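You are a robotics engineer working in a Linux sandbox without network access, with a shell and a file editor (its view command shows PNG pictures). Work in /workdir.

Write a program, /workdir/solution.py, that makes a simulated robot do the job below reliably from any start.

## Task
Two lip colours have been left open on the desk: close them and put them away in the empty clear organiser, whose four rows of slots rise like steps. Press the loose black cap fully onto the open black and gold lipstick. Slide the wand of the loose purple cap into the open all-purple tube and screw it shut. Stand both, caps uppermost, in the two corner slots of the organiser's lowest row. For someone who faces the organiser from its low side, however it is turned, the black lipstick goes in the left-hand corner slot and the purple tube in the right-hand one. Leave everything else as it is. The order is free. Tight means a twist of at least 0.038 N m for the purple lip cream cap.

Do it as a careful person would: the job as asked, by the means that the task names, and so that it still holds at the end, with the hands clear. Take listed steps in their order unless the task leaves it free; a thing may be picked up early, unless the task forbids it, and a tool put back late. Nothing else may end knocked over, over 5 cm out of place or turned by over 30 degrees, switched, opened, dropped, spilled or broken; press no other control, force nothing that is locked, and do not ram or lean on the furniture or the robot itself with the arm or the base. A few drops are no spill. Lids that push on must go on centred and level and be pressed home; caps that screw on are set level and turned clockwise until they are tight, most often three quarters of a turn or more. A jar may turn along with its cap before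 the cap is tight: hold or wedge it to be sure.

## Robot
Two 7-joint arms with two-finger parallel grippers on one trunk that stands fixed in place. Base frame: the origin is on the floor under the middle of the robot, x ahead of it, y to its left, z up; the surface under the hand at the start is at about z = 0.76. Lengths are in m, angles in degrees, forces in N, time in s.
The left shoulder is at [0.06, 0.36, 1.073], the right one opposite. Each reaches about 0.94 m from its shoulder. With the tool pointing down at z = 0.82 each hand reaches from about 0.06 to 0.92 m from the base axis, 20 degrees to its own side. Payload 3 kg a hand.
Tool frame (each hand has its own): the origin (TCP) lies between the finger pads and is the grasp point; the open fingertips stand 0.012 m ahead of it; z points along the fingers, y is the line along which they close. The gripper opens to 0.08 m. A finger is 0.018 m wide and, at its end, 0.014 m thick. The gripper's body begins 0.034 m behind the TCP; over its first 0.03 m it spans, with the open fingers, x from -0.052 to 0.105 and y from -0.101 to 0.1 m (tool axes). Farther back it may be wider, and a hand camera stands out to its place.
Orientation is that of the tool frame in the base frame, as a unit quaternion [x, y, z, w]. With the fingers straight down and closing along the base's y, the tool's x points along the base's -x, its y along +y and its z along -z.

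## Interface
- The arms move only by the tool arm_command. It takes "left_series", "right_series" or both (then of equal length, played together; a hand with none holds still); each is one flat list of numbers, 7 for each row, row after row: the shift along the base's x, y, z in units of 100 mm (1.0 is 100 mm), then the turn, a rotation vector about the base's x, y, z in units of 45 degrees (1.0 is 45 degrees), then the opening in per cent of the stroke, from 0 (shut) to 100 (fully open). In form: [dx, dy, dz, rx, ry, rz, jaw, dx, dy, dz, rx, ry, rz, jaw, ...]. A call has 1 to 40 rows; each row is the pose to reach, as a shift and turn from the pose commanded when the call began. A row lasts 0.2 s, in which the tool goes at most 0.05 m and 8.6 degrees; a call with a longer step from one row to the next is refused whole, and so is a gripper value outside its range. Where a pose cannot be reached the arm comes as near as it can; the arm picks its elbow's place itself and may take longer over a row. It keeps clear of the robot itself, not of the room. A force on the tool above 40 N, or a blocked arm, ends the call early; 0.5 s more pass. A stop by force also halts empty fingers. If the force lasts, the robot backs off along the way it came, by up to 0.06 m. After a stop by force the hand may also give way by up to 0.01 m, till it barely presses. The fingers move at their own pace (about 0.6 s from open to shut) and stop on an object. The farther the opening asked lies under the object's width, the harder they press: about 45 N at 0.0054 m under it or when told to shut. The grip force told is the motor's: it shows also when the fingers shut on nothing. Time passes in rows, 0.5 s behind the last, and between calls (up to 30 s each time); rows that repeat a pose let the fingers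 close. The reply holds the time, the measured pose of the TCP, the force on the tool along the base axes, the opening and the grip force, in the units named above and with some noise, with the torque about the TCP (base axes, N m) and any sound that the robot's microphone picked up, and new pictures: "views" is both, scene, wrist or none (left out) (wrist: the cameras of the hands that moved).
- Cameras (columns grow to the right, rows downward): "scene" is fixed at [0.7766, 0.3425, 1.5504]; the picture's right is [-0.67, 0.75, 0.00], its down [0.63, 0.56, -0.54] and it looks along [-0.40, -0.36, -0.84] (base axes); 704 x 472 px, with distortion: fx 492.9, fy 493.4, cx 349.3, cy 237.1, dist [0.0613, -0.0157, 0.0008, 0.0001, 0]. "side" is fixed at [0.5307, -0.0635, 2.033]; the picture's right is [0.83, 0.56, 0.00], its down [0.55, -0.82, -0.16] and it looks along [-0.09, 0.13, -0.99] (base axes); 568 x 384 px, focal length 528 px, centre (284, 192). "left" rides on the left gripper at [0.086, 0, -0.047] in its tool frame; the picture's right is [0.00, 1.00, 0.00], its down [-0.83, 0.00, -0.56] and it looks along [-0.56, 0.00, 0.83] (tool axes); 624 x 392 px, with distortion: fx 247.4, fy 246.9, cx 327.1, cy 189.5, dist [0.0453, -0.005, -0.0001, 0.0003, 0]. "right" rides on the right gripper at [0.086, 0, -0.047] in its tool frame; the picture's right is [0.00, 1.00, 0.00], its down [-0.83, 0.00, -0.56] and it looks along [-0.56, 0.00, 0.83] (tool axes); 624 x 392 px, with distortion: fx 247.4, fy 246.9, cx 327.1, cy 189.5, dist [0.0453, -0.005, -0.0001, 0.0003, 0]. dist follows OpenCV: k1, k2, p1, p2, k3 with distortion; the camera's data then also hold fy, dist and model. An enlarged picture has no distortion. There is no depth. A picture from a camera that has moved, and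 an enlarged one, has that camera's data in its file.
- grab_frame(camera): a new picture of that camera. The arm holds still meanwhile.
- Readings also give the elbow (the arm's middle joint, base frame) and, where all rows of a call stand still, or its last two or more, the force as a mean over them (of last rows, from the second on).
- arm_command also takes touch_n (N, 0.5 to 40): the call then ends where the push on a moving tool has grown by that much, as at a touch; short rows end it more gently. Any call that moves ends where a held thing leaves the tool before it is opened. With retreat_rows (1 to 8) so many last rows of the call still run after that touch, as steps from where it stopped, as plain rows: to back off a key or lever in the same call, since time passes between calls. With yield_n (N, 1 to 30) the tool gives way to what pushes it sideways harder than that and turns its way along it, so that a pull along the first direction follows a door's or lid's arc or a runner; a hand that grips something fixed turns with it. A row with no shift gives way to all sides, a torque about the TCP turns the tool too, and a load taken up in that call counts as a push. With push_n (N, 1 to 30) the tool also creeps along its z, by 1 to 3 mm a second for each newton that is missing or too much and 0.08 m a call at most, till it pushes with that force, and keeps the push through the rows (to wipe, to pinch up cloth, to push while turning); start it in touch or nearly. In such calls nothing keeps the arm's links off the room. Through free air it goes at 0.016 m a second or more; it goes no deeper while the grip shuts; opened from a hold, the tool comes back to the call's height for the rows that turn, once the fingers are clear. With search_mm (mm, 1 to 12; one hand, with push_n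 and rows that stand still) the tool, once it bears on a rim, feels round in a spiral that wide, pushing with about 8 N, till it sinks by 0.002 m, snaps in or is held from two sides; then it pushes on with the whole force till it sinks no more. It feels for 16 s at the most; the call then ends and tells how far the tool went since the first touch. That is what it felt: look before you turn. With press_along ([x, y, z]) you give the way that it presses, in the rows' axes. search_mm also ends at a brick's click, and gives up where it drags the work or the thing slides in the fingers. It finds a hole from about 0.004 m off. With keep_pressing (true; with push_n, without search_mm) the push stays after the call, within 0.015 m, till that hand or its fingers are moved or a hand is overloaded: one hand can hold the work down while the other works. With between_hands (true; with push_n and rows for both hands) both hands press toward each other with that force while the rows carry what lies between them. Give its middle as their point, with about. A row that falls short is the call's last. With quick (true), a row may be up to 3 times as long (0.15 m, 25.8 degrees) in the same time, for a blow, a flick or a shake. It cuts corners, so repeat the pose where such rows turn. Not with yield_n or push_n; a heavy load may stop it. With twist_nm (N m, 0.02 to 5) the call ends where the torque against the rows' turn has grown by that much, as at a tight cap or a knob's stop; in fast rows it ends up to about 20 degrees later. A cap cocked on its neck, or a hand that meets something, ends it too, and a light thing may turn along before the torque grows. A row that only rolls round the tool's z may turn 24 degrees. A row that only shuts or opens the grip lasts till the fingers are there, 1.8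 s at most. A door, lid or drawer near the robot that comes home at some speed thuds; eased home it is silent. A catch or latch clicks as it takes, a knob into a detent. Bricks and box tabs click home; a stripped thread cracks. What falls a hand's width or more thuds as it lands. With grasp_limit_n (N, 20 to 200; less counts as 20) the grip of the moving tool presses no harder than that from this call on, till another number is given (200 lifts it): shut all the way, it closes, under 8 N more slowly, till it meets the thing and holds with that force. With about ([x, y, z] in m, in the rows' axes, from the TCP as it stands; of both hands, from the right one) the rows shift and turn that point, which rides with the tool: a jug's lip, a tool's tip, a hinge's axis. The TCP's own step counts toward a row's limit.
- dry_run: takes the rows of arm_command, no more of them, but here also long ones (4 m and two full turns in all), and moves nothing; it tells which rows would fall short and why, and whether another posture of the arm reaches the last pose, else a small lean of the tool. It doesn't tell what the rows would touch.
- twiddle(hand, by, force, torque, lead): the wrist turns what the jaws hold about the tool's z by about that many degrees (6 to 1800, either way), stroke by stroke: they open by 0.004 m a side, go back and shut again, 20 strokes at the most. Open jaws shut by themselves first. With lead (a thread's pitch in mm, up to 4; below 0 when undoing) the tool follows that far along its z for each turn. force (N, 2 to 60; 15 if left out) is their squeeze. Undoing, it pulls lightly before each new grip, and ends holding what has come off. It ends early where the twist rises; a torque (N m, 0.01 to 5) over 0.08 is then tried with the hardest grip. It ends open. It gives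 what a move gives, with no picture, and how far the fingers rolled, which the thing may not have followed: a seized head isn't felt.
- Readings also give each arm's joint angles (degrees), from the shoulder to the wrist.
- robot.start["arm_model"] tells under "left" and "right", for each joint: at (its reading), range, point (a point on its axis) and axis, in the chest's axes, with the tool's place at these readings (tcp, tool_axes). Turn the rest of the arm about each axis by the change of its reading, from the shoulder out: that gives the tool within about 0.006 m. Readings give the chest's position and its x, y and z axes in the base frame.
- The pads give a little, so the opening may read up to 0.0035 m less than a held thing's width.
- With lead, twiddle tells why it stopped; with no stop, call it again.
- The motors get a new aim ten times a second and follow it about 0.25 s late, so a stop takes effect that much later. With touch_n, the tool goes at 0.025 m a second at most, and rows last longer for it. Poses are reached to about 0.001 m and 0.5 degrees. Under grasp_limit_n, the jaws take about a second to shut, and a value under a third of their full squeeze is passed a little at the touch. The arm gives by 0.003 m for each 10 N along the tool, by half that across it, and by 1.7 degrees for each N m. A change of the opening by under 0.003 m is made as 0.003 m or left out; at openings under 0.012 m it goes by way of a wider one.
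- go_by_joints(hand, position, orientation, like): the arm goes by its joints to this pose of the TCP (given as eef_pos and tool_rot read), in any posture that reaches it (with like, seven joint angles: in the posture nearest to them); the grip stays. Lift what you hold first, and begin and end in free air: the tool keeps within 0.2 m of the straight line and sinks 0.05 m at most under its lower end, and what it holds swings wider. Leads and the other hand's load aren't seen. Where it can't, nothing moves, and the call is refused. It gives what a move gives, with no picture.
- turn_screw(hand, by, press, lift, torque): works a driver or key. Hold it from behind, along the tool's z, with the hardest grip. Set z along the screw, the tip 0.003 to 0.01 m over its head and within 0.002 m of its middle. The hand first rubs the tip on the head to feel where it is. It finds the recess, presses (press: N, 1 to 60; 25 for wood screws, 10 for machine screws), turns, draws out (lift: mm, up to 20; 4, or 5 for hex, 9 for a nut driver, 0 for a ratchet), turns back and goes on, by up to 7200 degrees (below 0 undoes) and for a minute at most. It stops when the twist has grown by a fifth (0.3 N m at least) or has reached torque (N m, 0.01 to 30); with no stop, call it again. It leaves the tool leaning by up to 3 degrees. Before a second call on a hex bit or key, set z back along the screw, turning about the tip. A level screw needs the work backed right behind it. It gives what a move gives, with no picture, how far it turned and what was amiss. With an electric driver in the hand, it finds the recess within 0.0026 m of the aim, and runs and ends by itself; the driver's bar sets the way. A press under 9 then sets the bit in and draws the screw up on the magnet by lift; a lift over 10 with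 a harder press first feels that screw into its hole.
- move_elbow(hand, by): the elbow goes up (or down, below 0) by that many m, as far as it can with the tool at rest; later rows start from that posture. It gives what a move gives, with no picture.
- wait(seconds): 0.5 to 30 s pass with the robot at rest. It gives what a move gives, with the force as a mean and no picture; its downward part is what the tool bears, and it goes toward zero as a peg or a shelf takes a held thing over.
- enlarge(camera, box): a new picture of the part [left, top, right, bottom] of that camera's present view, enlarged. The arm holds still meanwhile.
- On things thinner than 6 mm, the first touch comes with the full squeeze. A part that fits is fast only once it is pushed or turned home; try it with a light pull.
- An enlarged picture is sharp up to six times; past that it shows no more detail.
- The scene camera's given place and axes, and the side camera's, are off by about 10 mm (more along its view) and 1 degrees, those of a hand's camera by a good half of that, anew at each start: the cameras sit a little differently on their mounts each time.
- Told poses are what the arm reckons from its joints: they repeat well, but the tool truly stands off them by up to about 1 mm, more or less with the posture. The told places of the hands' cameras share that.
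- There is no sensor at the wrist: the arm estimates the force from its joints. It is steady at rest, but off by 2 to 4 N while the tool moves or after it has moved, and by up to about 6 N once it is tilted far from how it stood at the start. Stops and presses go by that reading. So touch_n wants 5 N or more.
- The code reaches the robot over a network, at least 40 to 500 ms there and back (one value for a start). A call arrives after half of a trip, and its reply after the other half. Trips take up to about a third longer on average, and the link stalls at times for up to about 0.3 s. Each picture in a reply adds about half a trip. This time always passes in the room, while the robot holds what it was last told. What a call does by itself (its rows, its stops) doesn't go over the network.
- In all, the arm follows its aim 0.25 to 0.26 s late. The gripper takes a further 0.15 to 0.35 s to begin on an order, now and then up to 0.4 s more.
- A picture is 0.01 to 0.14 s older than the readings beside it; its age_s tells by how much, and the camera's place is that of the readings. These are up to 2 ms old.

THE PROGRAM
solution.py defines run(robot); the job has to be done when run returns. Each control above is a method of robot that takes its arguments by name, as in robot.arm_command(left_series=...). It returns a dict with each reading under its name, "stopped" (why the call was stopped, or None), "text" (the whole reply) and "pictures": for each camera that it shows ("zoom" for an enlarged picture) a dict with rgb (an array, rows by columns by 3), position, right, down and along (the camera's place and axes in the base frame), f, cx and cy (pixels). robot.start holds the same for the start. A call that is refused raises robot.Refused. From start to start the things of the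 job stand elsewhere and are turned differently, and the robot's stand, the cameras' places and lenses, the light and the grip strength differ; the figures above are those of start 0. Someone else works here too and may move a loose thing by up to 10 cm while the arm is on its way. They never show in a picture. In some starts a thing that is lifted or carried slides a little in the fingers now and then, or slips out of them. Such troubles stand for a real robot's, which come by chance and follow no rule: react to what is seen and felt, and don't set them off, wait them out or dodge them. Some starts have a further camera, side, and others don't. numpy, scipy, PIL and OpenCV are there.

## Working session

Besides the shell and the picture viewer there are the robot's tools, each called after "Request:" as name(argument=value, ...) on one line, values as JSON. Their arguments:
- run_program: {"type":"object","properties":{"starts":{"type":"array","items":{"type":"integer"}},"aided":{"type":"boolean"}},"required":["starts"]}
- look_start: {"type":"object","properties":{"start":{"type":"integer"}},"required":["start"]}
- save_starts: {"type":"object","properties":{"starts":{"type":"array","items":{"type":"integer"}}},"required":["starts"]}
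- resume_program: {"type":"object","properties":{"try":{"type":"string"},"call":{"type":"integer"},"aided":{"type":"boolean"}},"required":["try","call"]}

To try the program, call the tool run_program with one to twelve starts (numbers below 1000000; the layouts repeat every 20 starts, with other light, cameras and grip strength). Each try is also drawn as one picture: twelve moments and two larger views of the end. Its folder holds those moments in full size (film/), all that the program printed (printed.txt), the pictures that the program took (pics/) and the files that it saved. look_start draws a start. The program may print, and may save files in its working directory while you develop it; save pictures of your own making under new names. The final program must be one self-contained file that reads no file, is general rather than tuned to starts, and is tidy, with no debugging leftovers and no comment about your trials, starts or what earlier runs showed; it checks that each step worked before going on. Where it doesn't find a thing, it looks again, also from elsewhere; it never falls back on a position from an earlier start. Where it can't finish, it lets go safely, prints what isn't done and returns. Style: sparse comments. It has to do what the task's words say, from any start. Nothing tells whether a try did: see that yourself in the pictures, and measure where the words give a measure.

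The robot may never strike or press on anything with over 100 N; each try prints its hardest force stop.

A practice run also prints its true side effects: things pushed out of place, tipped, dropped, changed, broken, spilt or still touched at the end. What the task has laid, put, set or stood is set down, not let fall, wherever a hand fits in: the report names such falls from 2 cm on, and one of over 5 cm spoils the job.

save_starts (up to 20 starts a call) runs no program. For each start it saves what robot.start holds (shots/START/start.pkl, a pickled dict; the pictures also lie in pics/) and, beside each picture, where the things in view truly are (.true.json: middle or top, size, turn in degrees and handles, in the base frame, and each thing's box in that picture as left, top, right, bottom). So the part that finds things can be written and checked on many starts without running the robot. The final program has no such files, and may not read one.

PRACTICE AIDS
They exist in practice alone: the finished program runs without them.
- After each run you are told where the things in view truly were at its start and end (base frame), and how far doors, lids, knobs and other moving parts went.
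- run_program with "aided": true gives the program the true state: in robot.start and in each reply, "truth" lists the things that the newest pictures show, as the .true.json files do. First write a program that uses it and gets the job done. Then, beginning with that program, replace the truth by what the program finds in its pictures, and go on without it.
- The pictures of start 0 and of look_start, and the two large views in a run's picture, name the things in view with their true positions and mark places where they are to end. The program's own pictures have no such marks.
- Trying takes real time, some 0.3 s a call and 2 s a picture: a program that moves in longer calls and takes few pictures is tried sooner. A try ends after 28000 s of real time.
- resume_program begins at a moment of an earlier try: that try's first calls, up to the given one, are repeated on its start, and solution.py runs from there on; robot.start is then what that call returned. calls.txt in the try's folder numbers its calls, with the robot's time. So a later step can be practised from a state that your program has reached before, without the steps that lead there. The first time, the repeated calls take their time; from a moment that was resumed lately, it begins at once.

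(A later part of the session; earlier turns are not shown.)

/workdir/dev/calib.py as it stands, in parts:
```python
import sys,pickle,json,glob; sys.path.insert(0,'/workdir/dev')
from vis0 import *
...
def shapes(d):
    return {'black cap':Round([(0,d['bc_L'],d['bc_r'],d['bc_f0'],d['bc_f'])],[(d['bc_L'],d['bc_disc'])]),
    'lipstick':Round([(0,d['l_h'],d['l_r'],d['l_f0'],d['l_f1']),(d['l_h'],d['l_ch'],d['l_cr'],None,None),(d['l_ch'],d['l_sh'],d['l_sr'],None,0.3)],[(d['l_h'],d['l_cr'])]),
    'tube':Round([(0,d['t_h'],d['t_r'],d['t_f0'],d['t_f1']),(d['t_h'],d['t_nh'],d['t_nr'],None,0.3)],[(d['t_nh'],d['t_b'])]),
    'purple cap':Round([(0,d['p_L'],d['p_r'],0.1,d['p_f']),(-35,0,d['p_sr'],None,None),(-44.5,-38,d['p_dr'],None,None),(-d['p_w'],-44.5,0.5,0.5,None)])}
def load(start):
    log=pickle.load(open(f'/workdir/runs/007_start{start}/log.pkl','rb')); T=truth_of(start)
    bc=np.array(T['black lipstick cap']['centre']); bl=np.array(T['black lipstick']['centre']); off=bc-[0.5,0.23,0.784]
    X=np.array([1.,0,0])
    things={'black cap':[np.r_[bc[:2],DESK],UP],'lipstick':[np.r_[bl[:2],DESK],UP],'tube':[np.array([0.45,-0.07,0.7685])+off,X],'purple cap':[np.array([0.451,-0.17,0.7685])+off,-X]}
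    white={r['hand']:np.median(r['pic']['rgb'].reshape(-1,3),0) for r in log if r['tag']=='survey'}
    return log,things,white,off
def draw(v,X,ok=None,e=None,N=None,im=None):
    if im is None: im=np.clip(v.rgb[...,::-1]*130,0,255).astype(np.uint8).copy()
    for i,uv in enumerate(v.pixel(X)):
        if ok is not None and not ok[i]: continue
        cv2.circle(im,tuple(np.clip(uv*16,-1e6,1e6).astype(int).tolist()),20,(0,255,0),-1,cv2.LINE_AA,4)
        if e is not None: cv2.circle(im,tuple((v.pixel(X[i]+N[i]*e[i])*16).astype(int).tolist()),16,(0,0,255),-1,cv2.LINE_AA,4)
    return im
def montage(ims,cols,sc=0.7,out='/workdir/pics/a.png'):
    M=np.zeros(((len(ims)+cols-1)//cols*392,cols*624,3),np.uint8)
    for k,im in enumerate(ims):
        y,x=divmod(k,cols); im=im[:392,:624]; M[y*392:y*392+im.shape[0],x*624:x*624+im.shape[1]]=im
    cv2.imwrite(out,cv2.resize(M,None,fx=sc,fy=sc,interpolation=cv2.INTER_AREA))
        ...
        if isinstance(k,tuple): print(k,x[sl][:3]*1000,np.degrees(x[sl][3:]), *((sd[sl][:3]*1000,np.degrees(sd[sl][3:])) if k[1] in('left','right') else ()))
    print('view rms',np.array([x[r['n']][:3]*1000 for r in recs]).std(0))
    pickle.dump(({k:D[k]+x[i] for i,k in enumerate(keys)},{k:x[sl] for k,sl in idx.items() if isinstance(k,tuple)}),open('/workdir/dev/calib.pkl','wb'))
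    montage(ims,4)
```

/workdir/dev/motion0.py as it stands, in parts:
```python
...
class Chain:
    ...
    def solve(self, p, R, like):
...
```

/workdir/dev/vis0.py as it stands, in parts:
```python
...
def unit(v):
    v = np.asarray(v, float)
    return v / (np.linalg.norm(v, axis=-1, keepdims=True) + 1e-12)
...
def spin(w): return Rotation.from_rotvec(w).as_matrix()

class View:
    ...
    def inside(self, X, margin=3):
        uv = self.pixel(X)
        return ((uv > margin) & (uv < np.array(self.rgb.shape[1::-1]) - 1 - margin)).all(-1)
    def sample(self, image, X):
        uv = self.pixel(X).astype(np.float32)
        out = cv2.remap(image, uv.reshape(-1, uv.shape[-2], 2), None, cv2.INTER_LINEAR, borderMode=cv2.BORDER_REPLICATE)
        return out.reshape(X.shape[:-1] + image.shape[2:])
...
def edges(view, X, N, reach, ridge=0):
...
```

View /workdir/pics/a.png

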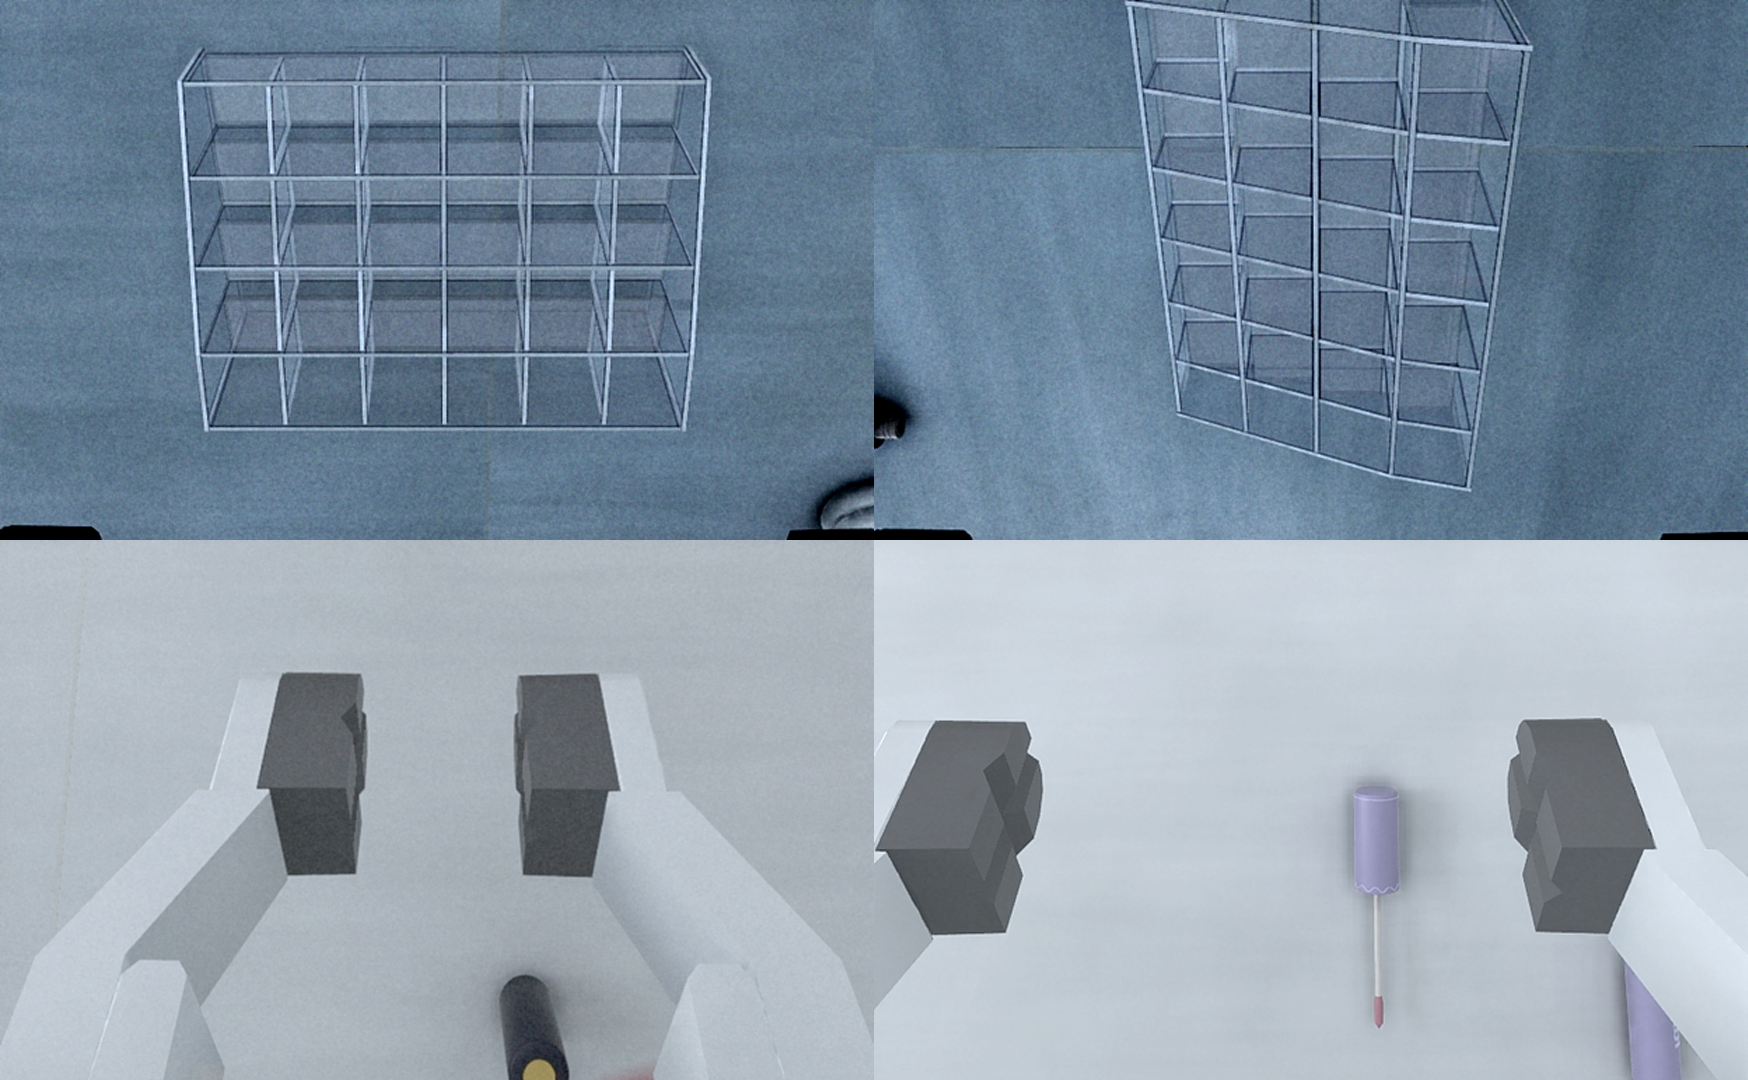

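```bash
cd /workdir; cat >> dev/vis0.py <<'EOF'

def ridges(view, X, N, reach, width=0.0011):
    step = view.step(X)[:, None]
    b = max(int(round(width / step.mean())), 1)
    n = max(int(reach / step.mean()), 2) + 1; k = np.arange(-n - b, n + b + 1)
    T = unit(np.cross(N, X - view.C))
    line = X[:, None] + (k * step)[..., None] * N[:, None]
    grey = view.soft.mean(2)
    prof = sum(view.sample(grey, line + (j * 0.001 * T)[:, None]) for j in (-2, -1, 0, 1, 2)) / 5
    g = 2 * prof[:, b:-b] - prof[:, 2*b:] - prof[:, :-2*b]; k = k[b:-b]
    g = np.maximum(g, 0)
    peak = (g[:, 1:-1] >= g[:, 2:]) & (g[:, 1:-1] >= g[:, :-2])
    i = np.argmax(peak * g[:, 1:-1] * np.exp(-(k[1:-1] / n) ** 2), 1) + 1
    l, m, r = (g[np.arange(len(X)), i + j] for j in (-1, 0, 1))
    off = k[i] + np.clip(0.5 * (r - l) / (2 * m - l - r + 1e-6), -0.5, 0.5)
    return off * step[:, 0], m * peak.any(1)
EOF
cat > dev/calib2.py <<'EOF'
import sys; sys.path.insert(0,'/workdir/dev')
from calib import *
D=dict(bc_r=10,bc_L=48,bc_f=2.45,bc_f0=0.4,bc_disc=5,
 l_r=10,l_h=21,l_f0=1.0,l_f1=0.5,l_cr=8.1,l_ch=27,l_sr=7.4,l_sh=53,
 t_r=8.25,t_h=65.5,t_f0=2.0,t_f1=0.6,t_nr=4.4,t_nh=74,t_b=2.1,
 p_r=8.25,p_L=34,p_f=1.0,p_sr=1.1,p_dr=1.6,p_w=47,
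 o_z0=27,o_z1=36,o_z2=45,o_z3=54,o_z4=63,o_d0=0,o_d1=0,o_d2=0,o_d3=0,o_u=75,o_v=50,
 f_x1=8.75,f_z1=11,f_x2=-8.75,f_z2=-6,f_y3a=9.3,f_y3b=10.3,f_y4a=9,f_y4b=9)
SIG={k:(0.5 if '_f' in k else 2.0) for k in D}; SIG.update(bc_L=0.05,t_nh=0.2,o_z0=5,o_z1=5,o_z2=5,o_z3=5,o_z4=0.4,f_x1=0.5,f_x2=0.3,o_u=0.3,o_v=0.3)
class Lines:
    def __init__(s,segs,n):
        segs=np.array(segs,float)/1000; t=np.linspace(0,1,n)[None,:,None]
        s.X=(segs[:,:1]*(1-t)+segs[:,1:]*t).reshape(-1,3); s.T=np.repeat(unit(segs[:,1]-segs[:,0]),n,0)
    def outline(s,p,R,C):
        X=p+s.X@R.T; return X,unit(np.cross(s.T@R.T,X-C))
    def hides(s,p,R,X,C): return np.zeros(len(X),bool)
def org(d):
    z=[d['o_z%d'%j] for j in range(5)]; V=[-d['o_v'],-25,0,25,d['o_v']]; U=[-d['o_u'],-50,-25,0,25,50,d['o_u']]
    segs=[[(V[j],U[i]+6,z[j]),(V[j],U[i+1]-6,z[j])] for j in range(5) for i in range(6)]
    segs+=[[(V[j]+6,u,z[j]*.76+z[j+1]*.24+d['o_d%d'%j]),(V[j+1]-6,u,z[j]*.24+z[j+1]*.76+d['o_d%d'%j])] for j in range(4) for u in U]
    return Lines(segs,3)
def pads(d,gap):
    g=gap*500; segs=[]
    for s in(-1,1):
        segs+=[[(d['f_x1'],s*(g+2),d['f_z1']),(d['f_x1'],s*(g+7.5),d['f_z1'])],[(d['f_x2'],s*(g+2),d['f_z2']),(d['f_x2'],s*(g+7.5),d['f_z2'])],
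               [(8.75,s*(g+d['f_y3a']),9),(8.75,s*(g+d['f_y3b']),-4)],[(6,s*(g+d['f_y4a']),-6),(-7,s*(g+d['f_y4b']),-6)]]
    return Lines(segs,6)
def shape(d,r):
    return org(d) if r['tag']=='org' else pads(d,r['gap']) if r['tag']=='fingers' else shapes(d)[r['tag']]
starts=[1,2,4,6,15,18]; recs=[]; TH={}
for s in starts:
    log,things,white,off=load(s); TH[s]=things; things['org']=[np.array([0.69,0.03,0.76])+off,np.eye(3)]
    things['tube'][0][2]=things['purple cap'][0][2]=0.76825; things['purple cap'][0][0]-=0.001
    for r in log:
        if r['tag']=='survey': continue
        v=View(r['pic'],white[r['hand']]); h=r['hands'][r['hand']]
        rec=dict(s=s,tag=r['tag'],hand=r['hand'],v=v,C0=v.C.copy(),A0=v.A.copy(),gap=h['gap'])
        if r['tag']=='fingers':
            CA=np.array([[0.0,-0.8269,-0.5623],[1,0,0],[0,-0.5623,0.8269]]); R=v.A@CA.T
            rec['pose']=(h['p'],R); rec['told']=(v.C-h['p'])@R*1000
        else: rec['pose']=things[r['tag']]
        recs.append(rec)
print('told',np.array([r['told'] for r in recs if 'told' in r])[::3].T)
keys=list(D); nd=len(keys); idx={}; sig=[SIG[k] for k in keys]
def block(key,s):
    if key not in idx: idx[key]=slice(len(sig),len(sig)+len(s)); sig.extend(s)
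    return idx[key]
for i,r in enumerate(recs):
    f=r['tag']=='fingers'
    r['m']=block((r['s'],r['hand']),[6e-3]*3+[0.012]*3); r['n']=block(i,[3e-5]*6 if f else [4e-4]*3+[7e-4]*3)
    r['o']=block((r['s'],r['tag']),[1e-7]*6 if f else [7e-4,7e-4,1e-6,1e-6,1e-6,2e-3] if r['tag'] in('black cap','lipstick','org') else [7e-4,7e-4,1e-4,1e-6,2e-3,5e-3])
sig=np.array(sig); x=np.zeros(len(sig))
_,old=pickle.load(open('/workdir/dev/calib.pkl','rb'))
for r in recs:
    x[r['m']]=old[r['s'],r['hand']]
    if r['hand']=='right': x[r['m']][2]-=0.005
def camera(r):
    v=r['v']; c=x[r['m']]+x[r['n']]; v.C=r['C0']+r['A0']@c[:3]; v.A=r['A0']@spin(c[3:]); return v
for it,reach in enumerate([3,3,3,2,2,2,1.5,1.5,1,1,0.7,0.7,0.5,0.4,0.4,0.4]):
    d={k:D[k]+x[i] for i,k in enumerate(keys)}
    H=np.diag(1/sig**2); g=-x/sig**2; ims=[]; es={}; cache={}
    for r in recs:
        v=camera(r); p,a=r['pose']; o=x[r['o']]; p=p+o[:3]; a=spin(o[3:])@a
        ck=(r['tag'],r['gap'] if r['tag']=='fingers' else 0); pre={'org':'o_','fingers':'f_','black cap':'bc','lipstick':'l_','tube':'t_','purple cap':'p_'}[r['tag']]
        if ck not in cache: cache[ck]=shape(d,r),{i:shape({**d,k:d[k]+0.01},r) for i,k in enumerate(keys) if k.startswith(pre)}
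        sh,SP=cache[ck]
        X,N=sh.outline(p,a,v.C); ok=v.inside(X)&~sh.hides(p,a,X,v.C)
        if r['tag']=='org': e,m=ridges(v,X,N,max(reach,0.8)/1000); s0=4e-4; rr=max(reach,1.2)
        else: e,m=edges(v,X,N,reach/1000); s0=1.5e-4; rr=reach
        w=ok*np.minimum(m/0.05,1)/(1+(e/(rr*0.0003))**2)**2/s0**2
        Jd=np.zeros((len(X),nd))
        if it>1:
            for i,q in SP.items(): Jd[:,i]=((q.outline(p,a,v.C)[0]-X)*N).sum(1)/0.01
        Jc=-np.c_[N@v.A,np.cross(X-v.C,N)@v.A]; Jo=np.c_[N,np.cross(X-p,N)]
        J=np.c_[Jd,Jc,Jc,Jo]; ii=np.r_[0:nd,r['m'],r['n'],r['o']]
        H[np.ix_(ii,ii)]+=J.T@(J*w[:,None]); g[ii]+=J.T@(w*e); es.setdefault(r['tag'],[]).append(e[ok])
        if r['s']==int(sys.argv[1]) and r['tag'] in sys.argv[2].split(','): ims.append(draw(v,X,ok,e,N))
    x+=np.linalg.solve(H,g)
    if it%5==0: print(it,{k:round(float(np.median(np.abs(np.concatenate(e)))*1000),3) for k,e in es.items()})
sd=np.sqrt(np.diag(np.linalg.inv(H)))
print({k:(round(float(D[k]+x[i]),2),round(float(sd[i]),2)) for i,k in enumerate(keys)})
for k,sl in idx.items():
    if isinstance(k,tuple) and k[1] in('left','right'): print(k,x[sl][:3]*1000,np.degrees(x[sl][3:]),sd[sl][:3]*1000,np.degrees(sd[sl][3:]))
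for s in starts: print(s,*[x[idx[s,t]][:2]*1000 for t in('black cap','lipstick','org','purple cap','tube')])
for t in es: print(t,'view rms',np.array([x[r['n']][:3]*1000 for r in recs if r['tag']==t]).std(0))
pickle.dump(({k:D[k]+x[i] for i,k in enumerate(keys)},{k:x[sl] for k,sl in idx.items() if isinstance(k,tuple)}),open('/workdir/dev/calib2.pkl','wb'))
montage(ims,4)
EOF
time python dev/calib2.py 1 org,fingers,tube
```

```text
told [[ 87.02  86.41  86.79  85.52  85.58  86.15  85.93  85.29  85.78  86.25  86.77  86.41]
 [ -0.67   0.93   0.65   0.65  -0.37  -1.17   0.69  -0.33  -0.32  -0.53  -0.98   0.59]
 [-47.35 -47.16 -47.59 -48.29 -48.36 -47.46 -48.03 -48.14 -48.13 -47.06 -47.58 -47.08]]
0 {'fingers': 0.93, 'black cap': 0.751, 'lipstick': 0.737, 'org': 0.904, 'purple cap': 0.661, 'tube': 0.763}
5 {'fingers': 0.05, 'black cap': 0.024, 'lipstick': 0.061, 'org': 0.053, 'purple cap': 0.207, 'tube': 0.104}
10 {'fingers': 0.045, 'black cap': 0.021, 'lipstick': 0.055, 'org': 0.05, 'purple cap': 0.132, 'tube': 0.075}
15 {'fingers': 0.048, 'black cap': 0.021, 'lipstick': 0.049, 'org': 0.049, 'purple cap': 0.071, 'tube': 0.069}
{'bc_r': (9.92, 0.01), 'bc_L': (47.97, 0.05), 'bc_f': (2.49, 0.04), 'bc_f0': (0.8, 0.11), 'bc_disc': (5.04, 0.01), 'l_r': (9.91, 0.01), 'l_h': (22.97, 0.14), 'l_f0': (1.18, 0.2), 'l_f1': (2.44, 0.11), 'l_cr': (8.05, 0.01), 'l_ch': (27.0, 2.0), 'l_sr': (7.33, 0.01), 'l_sh': (52.48, 0.12), 't_r': (8.39, 0.01), 't_h': (65.02, 0.06), 't_f0': (2.35, 0.1), 't_f1': (1.11, 0.1), 't_nr': (4.54, 0.01), 't_nh': (73.71, 0.05), 't_b': (2.02, 0.03), 'p_r': (8.43, 0.01), 'p_L': (34.05, 0.04), 'p_f': (1.19, 0.1), 'p_sr': (1.24, 0.01), 'p_dr': (1.63, 0.01), 'p_w': (47.3, 0.04), 'o_z0': (26.89, 0.15), 'o_z1': (36.79, 0.15), 'o_z2': (46.8, 0.14), 'o_z3': (56.78, 0.13),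 'o_z4': (62.74, 0.14), 'o_d0': (-0.14, 0.14), 'o_d1': (-0.11, 0.14), 'o_d2': (-0.14, 0.13), 'o_d3': (-0.13, 0.13), 'o_u': (75.16, 0.03), 'o_v': (50.09, 0.03), 'f_x1': (7.72, 0.27), 'f_z1': (10.8, 0.21), 'f_x2': (-8.43, 0.22), 'f_z2': (-5.46, 0.11), 'f_y3a': (9.52, 0.03), 'f_y3b': (9.57, 0.03), 'f_y4a': (7.95, 0.04), 'f_y4b': (7.92, 0.04)}
(1, 'left') [-4.61 -0.32 -8.86] [ 0.42  0.28 -0.61] [0.14 0.14 0.12] [0.05 0.05 0.06]
(1, 'right') [ 4.69  0.87 -6.44] [ 1.1  -0.52 -0.06] [0.17 0.18 0.13] [0.08 0.07 0.05]
(2, 'left') [ -5.35   6.65 -10.89] [0.53 0.23 0.07] [0.12 0.13 0.09] [0.05 0.05 0.05]
(2, 'right') [ 1.27  2.13 10.34] [0.57 0.19 0.19] [0.13 0.15 0.11] [0.07 0.06 0.06]
(4, 'left') [ 1.44  2.27 -6.28] [-0.09 -0.73  0.05] [0.11 0.12 0.09] [0.05 0.05 0.05]
(4, 'right') [ 6.22 -0.65 -3.18] [ 0.25 -0.2   0.15] [0.13 0.14 0.1 ] [0.06 0.06 0.05]
(6, 'left') [ 1.18  1.63 -4.34] [-0.06  0.5  -0.29] [0.11 0.1  0.09] [0.04 0.04 0.04]
(6, 'right') [ 1.94 -2.88  0.75] [-0.46 -0.13  0.36] [0.12 0.14 0.09] [0.06 0.06 0.05]
(15, 'left') [-3.48 -0.12 10.51] [-0.43 -0.75  0.32] [0.1  0.1  0.08] [0.04 0.04 0.05]
(15, 'right') [-3.46  4.69 -5.75] [ 0.12 -0.56 -0.02] [0.12 0.13 0.09] [0.06 0.06 0.04]
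(18, 'left') [10.71 -5.77  4.88] [-0.08  0.18 -0.01] [0.12 0.13 0.1 ] [0.05 0.05 0.05]
(18, 'right') [-0.87  3.67  2.82] [0.75 0.66 0.44] [0.12 0.13 0.09] [0.06 0.06 0.05]
1 [-0.53 -0.97] [-0.6  -0.89] [-0.17 -0.76] [-0.38  0.9 ] [0.61 0.83]
2 [-0.84  0.64] [-0.75  0.68] [-0.13  0.43] [0.41 0.6 ] [0.47 0.51]
4 [-0.09 -0.61] [ 0.09 -0.77] [-0.19 -1.17] [-1.07 -1.26] [-0.91 -0.86]
6 [1.01 0.68] [0.94 0.3 ] [0.74 0.46] [ 0.05 -0.33] [-0.06 -0.33]
15 [ 0.66 -0.49] [ 0.53 -0.49] [ 0.16 -0.47] [-0.74 -0.39] [-0.77 -0.39]
18 [-0.4  -0.64] [-0.5  -0.59] [-0.33 -0.29] [-0.22  0.71] [-0.2   0.63]
fingers view rms [0.01 0.01 0.01]
black cap view rms [0.48 0.43 0.27]
lipstick view rms [0.44 0.4  0.17]
org view rms [0.42 0.39 0.39]
purple cap view rms [0.32 0.29 0.3 ]
tube view rms [0.39 0.33 0.27]
real	0m8.622s
user	0m7.989s
sys	0m0.997s
```

```bash
cd /workdir; python - <<'EOF'
import pickle,numpy as np
from scipy.spatial.transform import Rotation
np.set_printoptions(precision=2,suppress=True,linewidth=160)
CA=np.array([[0.0,-0.8269,-0.5623],[1,0,0],[0,-0.5623,0.8269]])
for s in (1,4):
    log=pickle.load(open(f'runs/007_start{s}/log.pkl','rb'))
    for hand in('left','right'):
        rows=[];rhs=[];ang=[]
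        for r in log:
            if r['hand']!=hand: continue
            pic=r['pic'];h=r['hands'][hand];A=np.column_stack([pic['right'],pic['down'],pic['along']]);R=A@CA.T
            rows.append(np.c_[R,np.eye(3)]);rhs.append((pic['position']-h['p'])*1000); ang.append(Rotation.from_matrix(h['R'].T@R).as_rotvec(degrees=True))
        x=np.linalg.lstsq(np.vstack(rows),np.concatenate(rhs),rcond=None)[0]
        print(s,hand,x,np.abs(np.vstack(rows)@x-np.concatenate(rhs)).max(),np.mean(ang,0),np.std(ang,0))
print(pic['position'],pic['right'],pic['f'],pic['cx'],pic['cy'],pic.keys())
for s in range(0,20,3):
    st=pickle.load(open(f'shots/{s}/start.pkl','rb')); p=st['pictures']['left']; print(p['f'],p['cx'],p['cy'],p['rgb'].shape,{k:v for k,v in p.items() if k in('fy','dist')}, st['chest position'])
EOF
sed -i "s/        v=View(r\['pic'\],white\[r\['hand'\]\]); h=r\['hands'\]\[r\['hand'\]\]/        v=View(r['pic'],white[r['hand']]); h=r['hands'][r['hand']]; CA=np.array([[0.0,-0.8269,-0.5623],[1,0,0],[0,-0.5623,0.8269]]); v.C=h['p']+v.A@CA.T@[0.086,0,-0.0475]/; s/t_r=8.25/t_r=8.45/; s/p_r=8.25/p_r=8.45/; s/=0.76825/=0.76845/; s/pickle.load(open('\/workdir\/dev\/calib.pkl','rb'))/pickle.load(open('\/workdir\/dev\/calib2.pkl','rb'))/; s/    if r\['hand'\]=='right': x\[r\['m'\]\]\[2\]-=0.005//" dev/calib2.py;  python dev/calib2.py 1 org,fingers,tube
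```

```text
1 left [ 85.73   0.01 -47.23  -0.84  -0.5    0.99] 0.3554874525070204 [-0.   -0.03 -0.04] [0.04 0.05 0.04]
1 right [ 85.73   0.06 -47.34  -0.52   0.83   0.5 ] 0.24609722745105955 [ 0.02  0.03 -0.03] [0.04 0.05 0.05]
4 left [ 85.75  -0.08 -47.39   0.87  -0.3    0.73] 0.8451094259714935 [ 0.05 -0.02  0.07] [0.08 0.08 0.05]
4 right [ 85.79  -0.1  -47.6   -0.33  -0.97   0.26] 0.3358354553508818 [0.03 0.03 0.08] [0.1  0.07 0.04]
[ 0.74 -0.12  1.02] [-1.  0. -0.] 629.3 311.1 191.6 dict_keys(['position', 'right', 'down', 'along', 'f', 'cx', 'cy', 'age_s', 'rgb'])
247.4 327.1 189.5 (392, 624, 3) {'fy': 246.9, 'dist': array([ 0.05, -0.01, -0.  ,  0.  ,  0.  ])} [0.0001, -0.0001, 1.0731]
247.4 327.1 189.5 (392, 624, 3) {'fy': 246.9, 'dist': array([ 0.05, -0.01, -0.  ,  0.  ,  0.  ])} [0.0, -0.0, 1.0731]
247.4 327.1 189.5 (392, 624, 3) {'fy': 246.9, 'dist': array([ 0.05, -0.01, -0.  ,  0.  ,  0.  ])} [-0.0, -0.0001, 1.073]
247.4 327.1 189.5 (392, 624, 3) {'fy': 246.9, 'dist': array([ 0.05, -0.01, -0.  ,  0.  ,  0.  ])} [0.0, -0.0001, 1.073]
247.4 327.1 189.5 (392, 624, 3) {'fy': 246.9, 'dist': array([ 0.05, -0.01, -0.  ,  0.  ,  0.  ])} [0.0, -0.0, 1.0729]
247.4 327.1 189.5 (392, 624, 3) {'fy': 246.9, 'dist': array([ 0.05, -0.01, -0.  ,  0.  ,  0.  ])} [0.0, -0.0001, 1.0731]
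247.4 327.1 189.5 (392, 624, 3) {'fy': 246.9, 'dist': array([ 0.05, -0.01, -0.  ,  0.  ,  0.  ])} [0.0001, 0.0002, 1.073]
told [[ 86.   86.   86.   86.   86.   86.   86.   86.   86.   86.   86.   86. ]
 [ -0.   -0.    0.   -0.   -0.    0.    0.   -0.    0.   -0.    0.    0. ]
 [-47.5 -47.5 -47.5 -47.5 -47.5 -47.5 -47.5 -47.5 -47.5 -47.5 -47.5 -47.5]]
0 {'fingers': 0.865, 'black cap': 0.5, 'lipstick': 0.501, 'org': 0.47, 'purple cap': 0.457, 'tube': 0.491}
5 {'fingers': 0.031, 'black cap': 0.018, 'lipstick': 0.059, 'org': 0.035, 'purple cap': 0.178, 'tube': 0.071}
10 {'fingers': 0.031, 'black cap': 0.016, 'lipstick': 0.053, 'org': 0.032, 'purple cap': 0.076, 'tube': 0.059}
15 {'fingers': 0.03, 'black cap': 0.015, 'lipstick': 0.047, 'org': 0.032, 'purple cap': 0.061, 'tube': 0.053}
{'bc_r': (9.92, 0.01), 'bc_L': (47.96, 0.05), 'bc_f': (2.49, 0.04), 'bc_f0': (0.72, 0.1), 'bc_disc': (5.04, 0.01), 'l_r': (9.92, 0.01), 'l_h': (22.9, 0.14), 'l_f0': (0.99, 0.2), 'l_f1': (2.46, 0.1), 'l_cr': (8.06, 0.01), 'l_ch': (27.0, 2.0), 'l_sr': (7.34, 0.01), 'l_sh': (52.44, 0.12), 't_r': (8.4, 0.01), 't_h': (64.76, 0.05), 't_f0': (2.36, 0.1), 't_f1': (1.21, 0.09), 't_nr': (4.55, 0.01), 't_nh': (73.42, 0.05), 't_b': (1.98, 0.03), 'p_r': (8.45, 0.01), 'p_L': (33.99, 0.04), 'p_f': (1.39, 0.09), 'p_sr': (1.24, 0.01), 'p_dr': (1.63, 0.01), 'p_w': (47.15, 0.03), 'o_z0': (27.12, 0.15), 'o_z1': (37.05, 0.14), 'o_z2': (47.05, 0.13), 'o_z3': (57.0, 0.13), 'o_z4': (62.97, 0.13), 'o_d0': (-0.4, 0.13), 'o_d1': (-0.38, 0.13), 'o_d2': (-0.4, 0.12), 'o_d3': (-0.4, 0.12), 'o_u': (75.17, 0.03), 'o_v': (50.04, 0.03), 'f_x1': (7.75, 0.25), 'f_z1': (10.42, 0.19), 'f_x2': (-8.5, 0.2), 'f_z2': (-5.7, 0.1), 'f_y3a': (9.41, 0.03), 'f_y3b': (9.48, 0.03), 'f_y4a': (8.03, 0.03), 'f_y4b': (8.02, 0.03)}
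(1, 'left') [-4.8   0.96 -9.69] [ 0.58  0.31 -0.67] [0.11 0.1  0.08] [0.04 0.04 0.04]
(1, 'right') [ 4.32 -2.29 -9.56] [ 0.12 -0.34 -0.1 ] [0.13 0.14 0.09] [0.06 0.06 0.04]
(2, 'left') [ -4.28   5.92 -11.3 ] [0.29 0.02 0.16] [0.11 0.12 0.09] [0.05 0.05 0.04]
(2, 'right') [ 1.82  0.4  11.41] [0.01 0.02 0.29] [0.11 0.12 0.08] [0.06 0.06 0.05]
(4, 'left') [ 0.81  3.55 -6.86] [ 0.03 -0.61 -0.04] [0.11 0.11 0.09] [0.05 0.05 0.04]
(4, 'right') [ 4.41 -0.51 -3.24] [0.24 0.19 0.09] [0.13 0.13 0.09] [0.06 0.06 0.05]
(6, 'left') [ 2.07  2.3  -4.78] [-0.03  0.37 -0.25] [0.11 0.1  0.08] [0.04 0.04 0.04]
(6, 'right') [ 1.71 -1.07  0.37] [-0.1  -0.16  0.4 ] [0.12 0.13 0.08] [0.06 0.06 0.05]
(15, 'left') [-4.03  0.77 10.1 ] [-0.38 -0.62  0.22] [0.1  0.09 0.08] [0.04 0.04 0.04]
(15, 'right') [-4.45  4.18 -5.37] [-0.05 -0.3  -0.08] [0.12 0.13 0.08] [0.06 0.06 0.04]
(18, 'left') [ 9.6  -6.08  4.66] [-0.2   0.3  -0.06] [0.12 0.12 0.09] [0.05 0.05 0.05]
(18, 'right') [-0.22  3.    3.17] [0.47 0.59 0.4 ] [0.12 0.12 0.08] [0.06 0.06 0.05]
1 [ 0.29 -0.62] [ 0.26 -0.5 ] [-0.06 -0.49] [-0.14 -0.04] [-0.1   0.02]
2 [-0.13  0.13] [-0.11  0.23] [-0.02 -0.01] [-0.23 -0.17] [-0.15 -0.16]
4 [-0.87 -0.4 ] [-0.74 -0.63] [-0.43 -0.62] [-0.54 -0.54] [-0.36 -0.54]
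6 [0.75 0.08] [ 0.75 -0.35] [0.45 0.  ] [-0.36  0.12] [-0.31  0.17]
15 [ 0.09 -0.05] [ 0.07 -0.07] [ 0.07 -0.1 ] [0.01 0.02] [-0.04 -0.14]
18 [-0.1  -0.15] [-0.24 -0.09] [ 0.3  -0.16] [0.71 0.01] [0.67 0.05]
fingers view rms [0.   0.   0.01]
black cap view rms [0.12 0.16 0.16]
lipstick view rms [0.13 0.2  0.17]
org view rms [0.23 0.27 0.25]
purple cap view rms [0.11 0.12 0.23]
tube view rms [0.09 0.1  0.2 ]
```

View /workdir/pics/a.png

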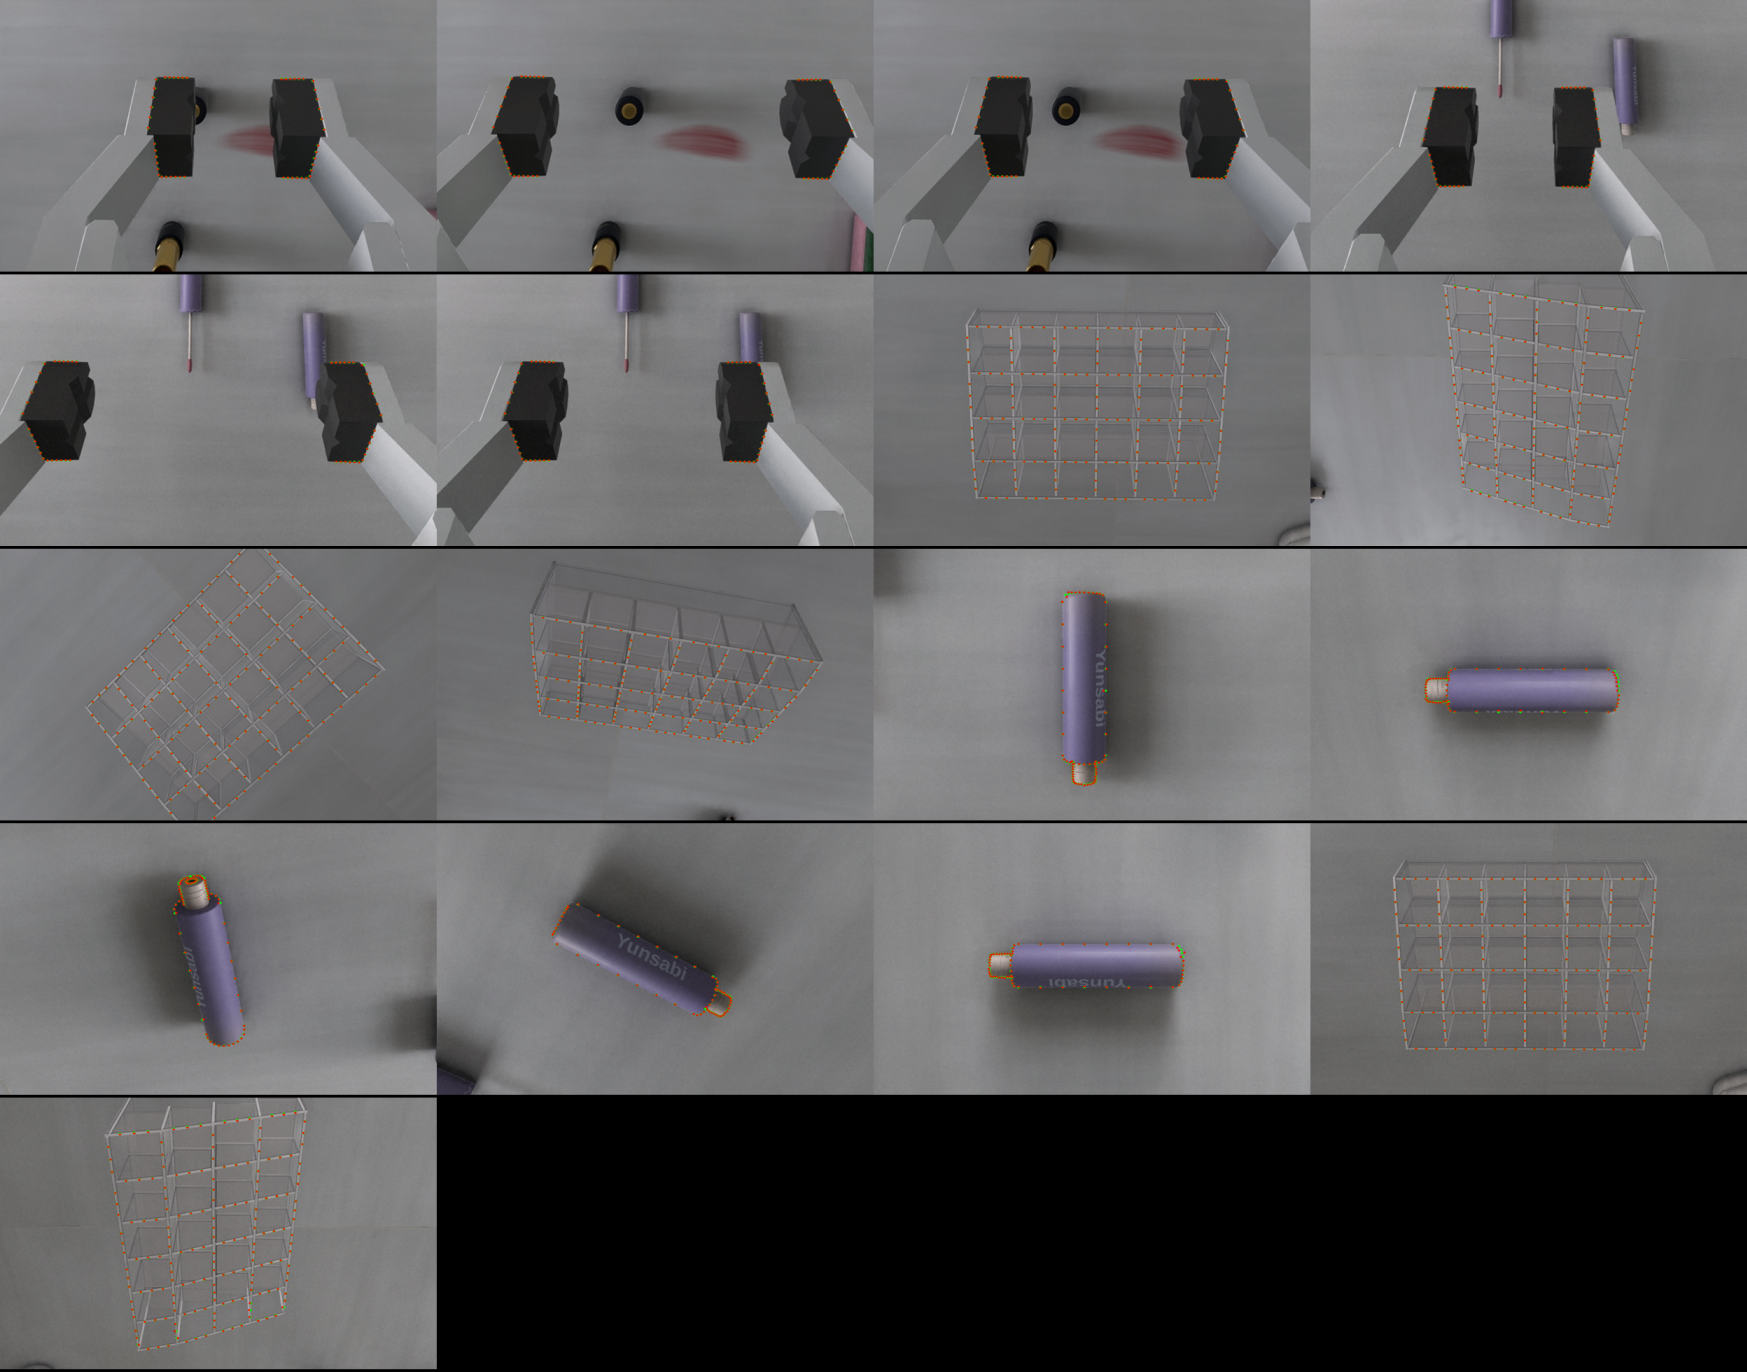

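```bash
cd /workdir; cat > dev/cols.py <<'EOF'
import sys; sys.path.insert(0,'/workdir/dev')
from calib import *
D,M=pickle.load(open('/workdir/dev/calib2.pkl','rb'))
CA=np.array([[0.0,-0.8269,-0.5623],[1,0,0],[0,-0.5623,0.8269]])
col={}
for s in [1,2,4,6,15,18]:
    log,things,white,off=load(s); print(s,white)
    for r in log:
        if r['tag'] not in things: continue
        v=View(r['pic'],white[r['hand']]); h=r['hands'][r['hand']]; m=M[s,r['hand']]
        v.C=h['p']+v.A@CA.T@[0.086,0,-0.0475]+v.A@m[:3]; v.A=v.A@spin(m[3:])
        p,a=things[r['tag']]; p=p+M[s,r['tag']][:3]-(r['tag']=='purple cap')*np.array([0.001,0,0]); sh=shapes(D)[r['tag']]
        X,N=sh.outline(p,a,v.C); ok=v.inside(X)&~sh.hides(p,a,X,v.C)
        c=v.sample(v.soft,(X-N*np.minimum(0.0015,sh.r))[None])[0]; o=v.sample(v.soft,(X+N*0.0015)[None])[0]
        for k in range(3):
            sel=ok&(sh.piece==k)&(sh.end[:,0]==0)
            if r['tag']=='tube' and k==0:
                col.setdefault('tube low',[]).append(c[sel&(sh.h[:,0]<0.015)]); sel&=sh.h[:,0]>0.02
            col.setdefault(r['tag']+str(k),[]).append(c[sel])
            if k==0: col.setdefault('out '+r['tag'],[]).append(o[sel])
for k,c in col.items():
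    c=np.concatenate(c)
    if len(c)==0: continue
    r,g,b=c.T; S=r+g+b+0.3; q=[2,10,50,90,98]
    print('%-14s'%k,'max',np.percentile(c.max(1),q),'b-g',np.percentile((b-g)/S*100,q).round(0),'r-g',np.percentile((r-g)/S*100,q).round(0))
log=pickle.load(open('runs/006_start0/log.pkl','rb'))
ims=[np.clip((r['pic']['rgb'][...,::-1]/255.)**0.5*300,0,255).astype(np.uint8) for r in log if r['tag'] in('closed other','closed held','cap over other','cap over')]
montage(ims,2,1.2)
EOF
python dev/cols.py
```

```text
1 {'left': array([122., 134., 137.]), 'right': array([105., 114., 118.])}
2 {'left': array([116., 114., 107.]), 'right': array([121., 114., 107.])}
4 {'left': array([103., 112., 120.]), 'right': array([113., 123., 132.])}
6 {'left': array([117., 124., 121.]), 'right': array([127., 137., 138.])}
15 {'left': array([117., 125., 132.]), 'right': array([131., 146., 159.])}
18 {'left': array([120., 126., 120.]), 'right': array([122., 120., 107.])}
black cap0     max [0.08 0.14 0.22 0.32 0.4 ] b-g [-1.  0.  2.  4.  6.] r-g [-2. -1. -0.  0.  1.]
out black cap  max [0.44 0.59 0.83 1.07 1.22] b-g [-1. -1.  0.  1.  1.] r-g [-1. -0. -0.  0.  2.]
lipstick0      max [0.04 0.05 0.18 0.27 0.35] b-g [-1.  0.  2.  4.  5.] r-g [-2. -1. -0.  1.  2.]
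out lipstick   max [0.44 0.51 0.79 1.02 1.17] b-g [-1. -1.  0.  1.  1.] r-g [-1. -0. -0.  0.  2.]
lipstick1      max [0.51 0.62 0.84 0.98 1.1 ] b-g [-17. -13. -10.  -5.  -5.] r-g [3. 3. 6. 8. 9.]
lipstick2      max [0.27 0.35 0.85 1.   1.12] b-g [-17. -15. -14.  -8.  -3.] r-g [ 4.  6.  7. 22. 42.]
purple cap0    max [0.45 0.51 0.77 1.29 1.43] b-g [5. 6. 8. 9. 9.] r-g [1. 2. 2. 3. 3.]
out purple cap max [0.35 0.44 0.78 1.04 1.15] b-g [-1. -1.  1.  2.  2.] r-g [-1. -0.  0.  0.  1.]
purple cap1    max [0.65 0.78 1.17 1.45 1.59] b-g [-1. -1. -1. -1.  2.] r-g [1. 1. 2. 2. 2.]
purple cap2    max [0.58 0.71 0.89 1.12 1.22] b-g [2. 2. 3. 3. 3.] r-g [15. 15. 16. 16. 17.]
tube low       max [0.43 0.49 0.75 1.22 1.27] b-g [2. 3. 4. 6. 7.] r-g [1. 1. 1. 2. 2.]
tube0          max [0.41 0.49 0.8  1.19 1.27] b-g [4. 5. 8. 9. 9.] r-g [-1. -0.  2.  2.  3.]
out tube       max [0.29 0.41 0.66 0.89 0.99] b-g [-1. -1.  1.  2.  2.] r-g [-1. -0.  0.  1.  1.]
tube1          max [0.45 0.55 0.86 1.36 1.53] b-g [-3. -2. -1.  5.  8.] r-g [1. 2. 2. 2. 3.]
```

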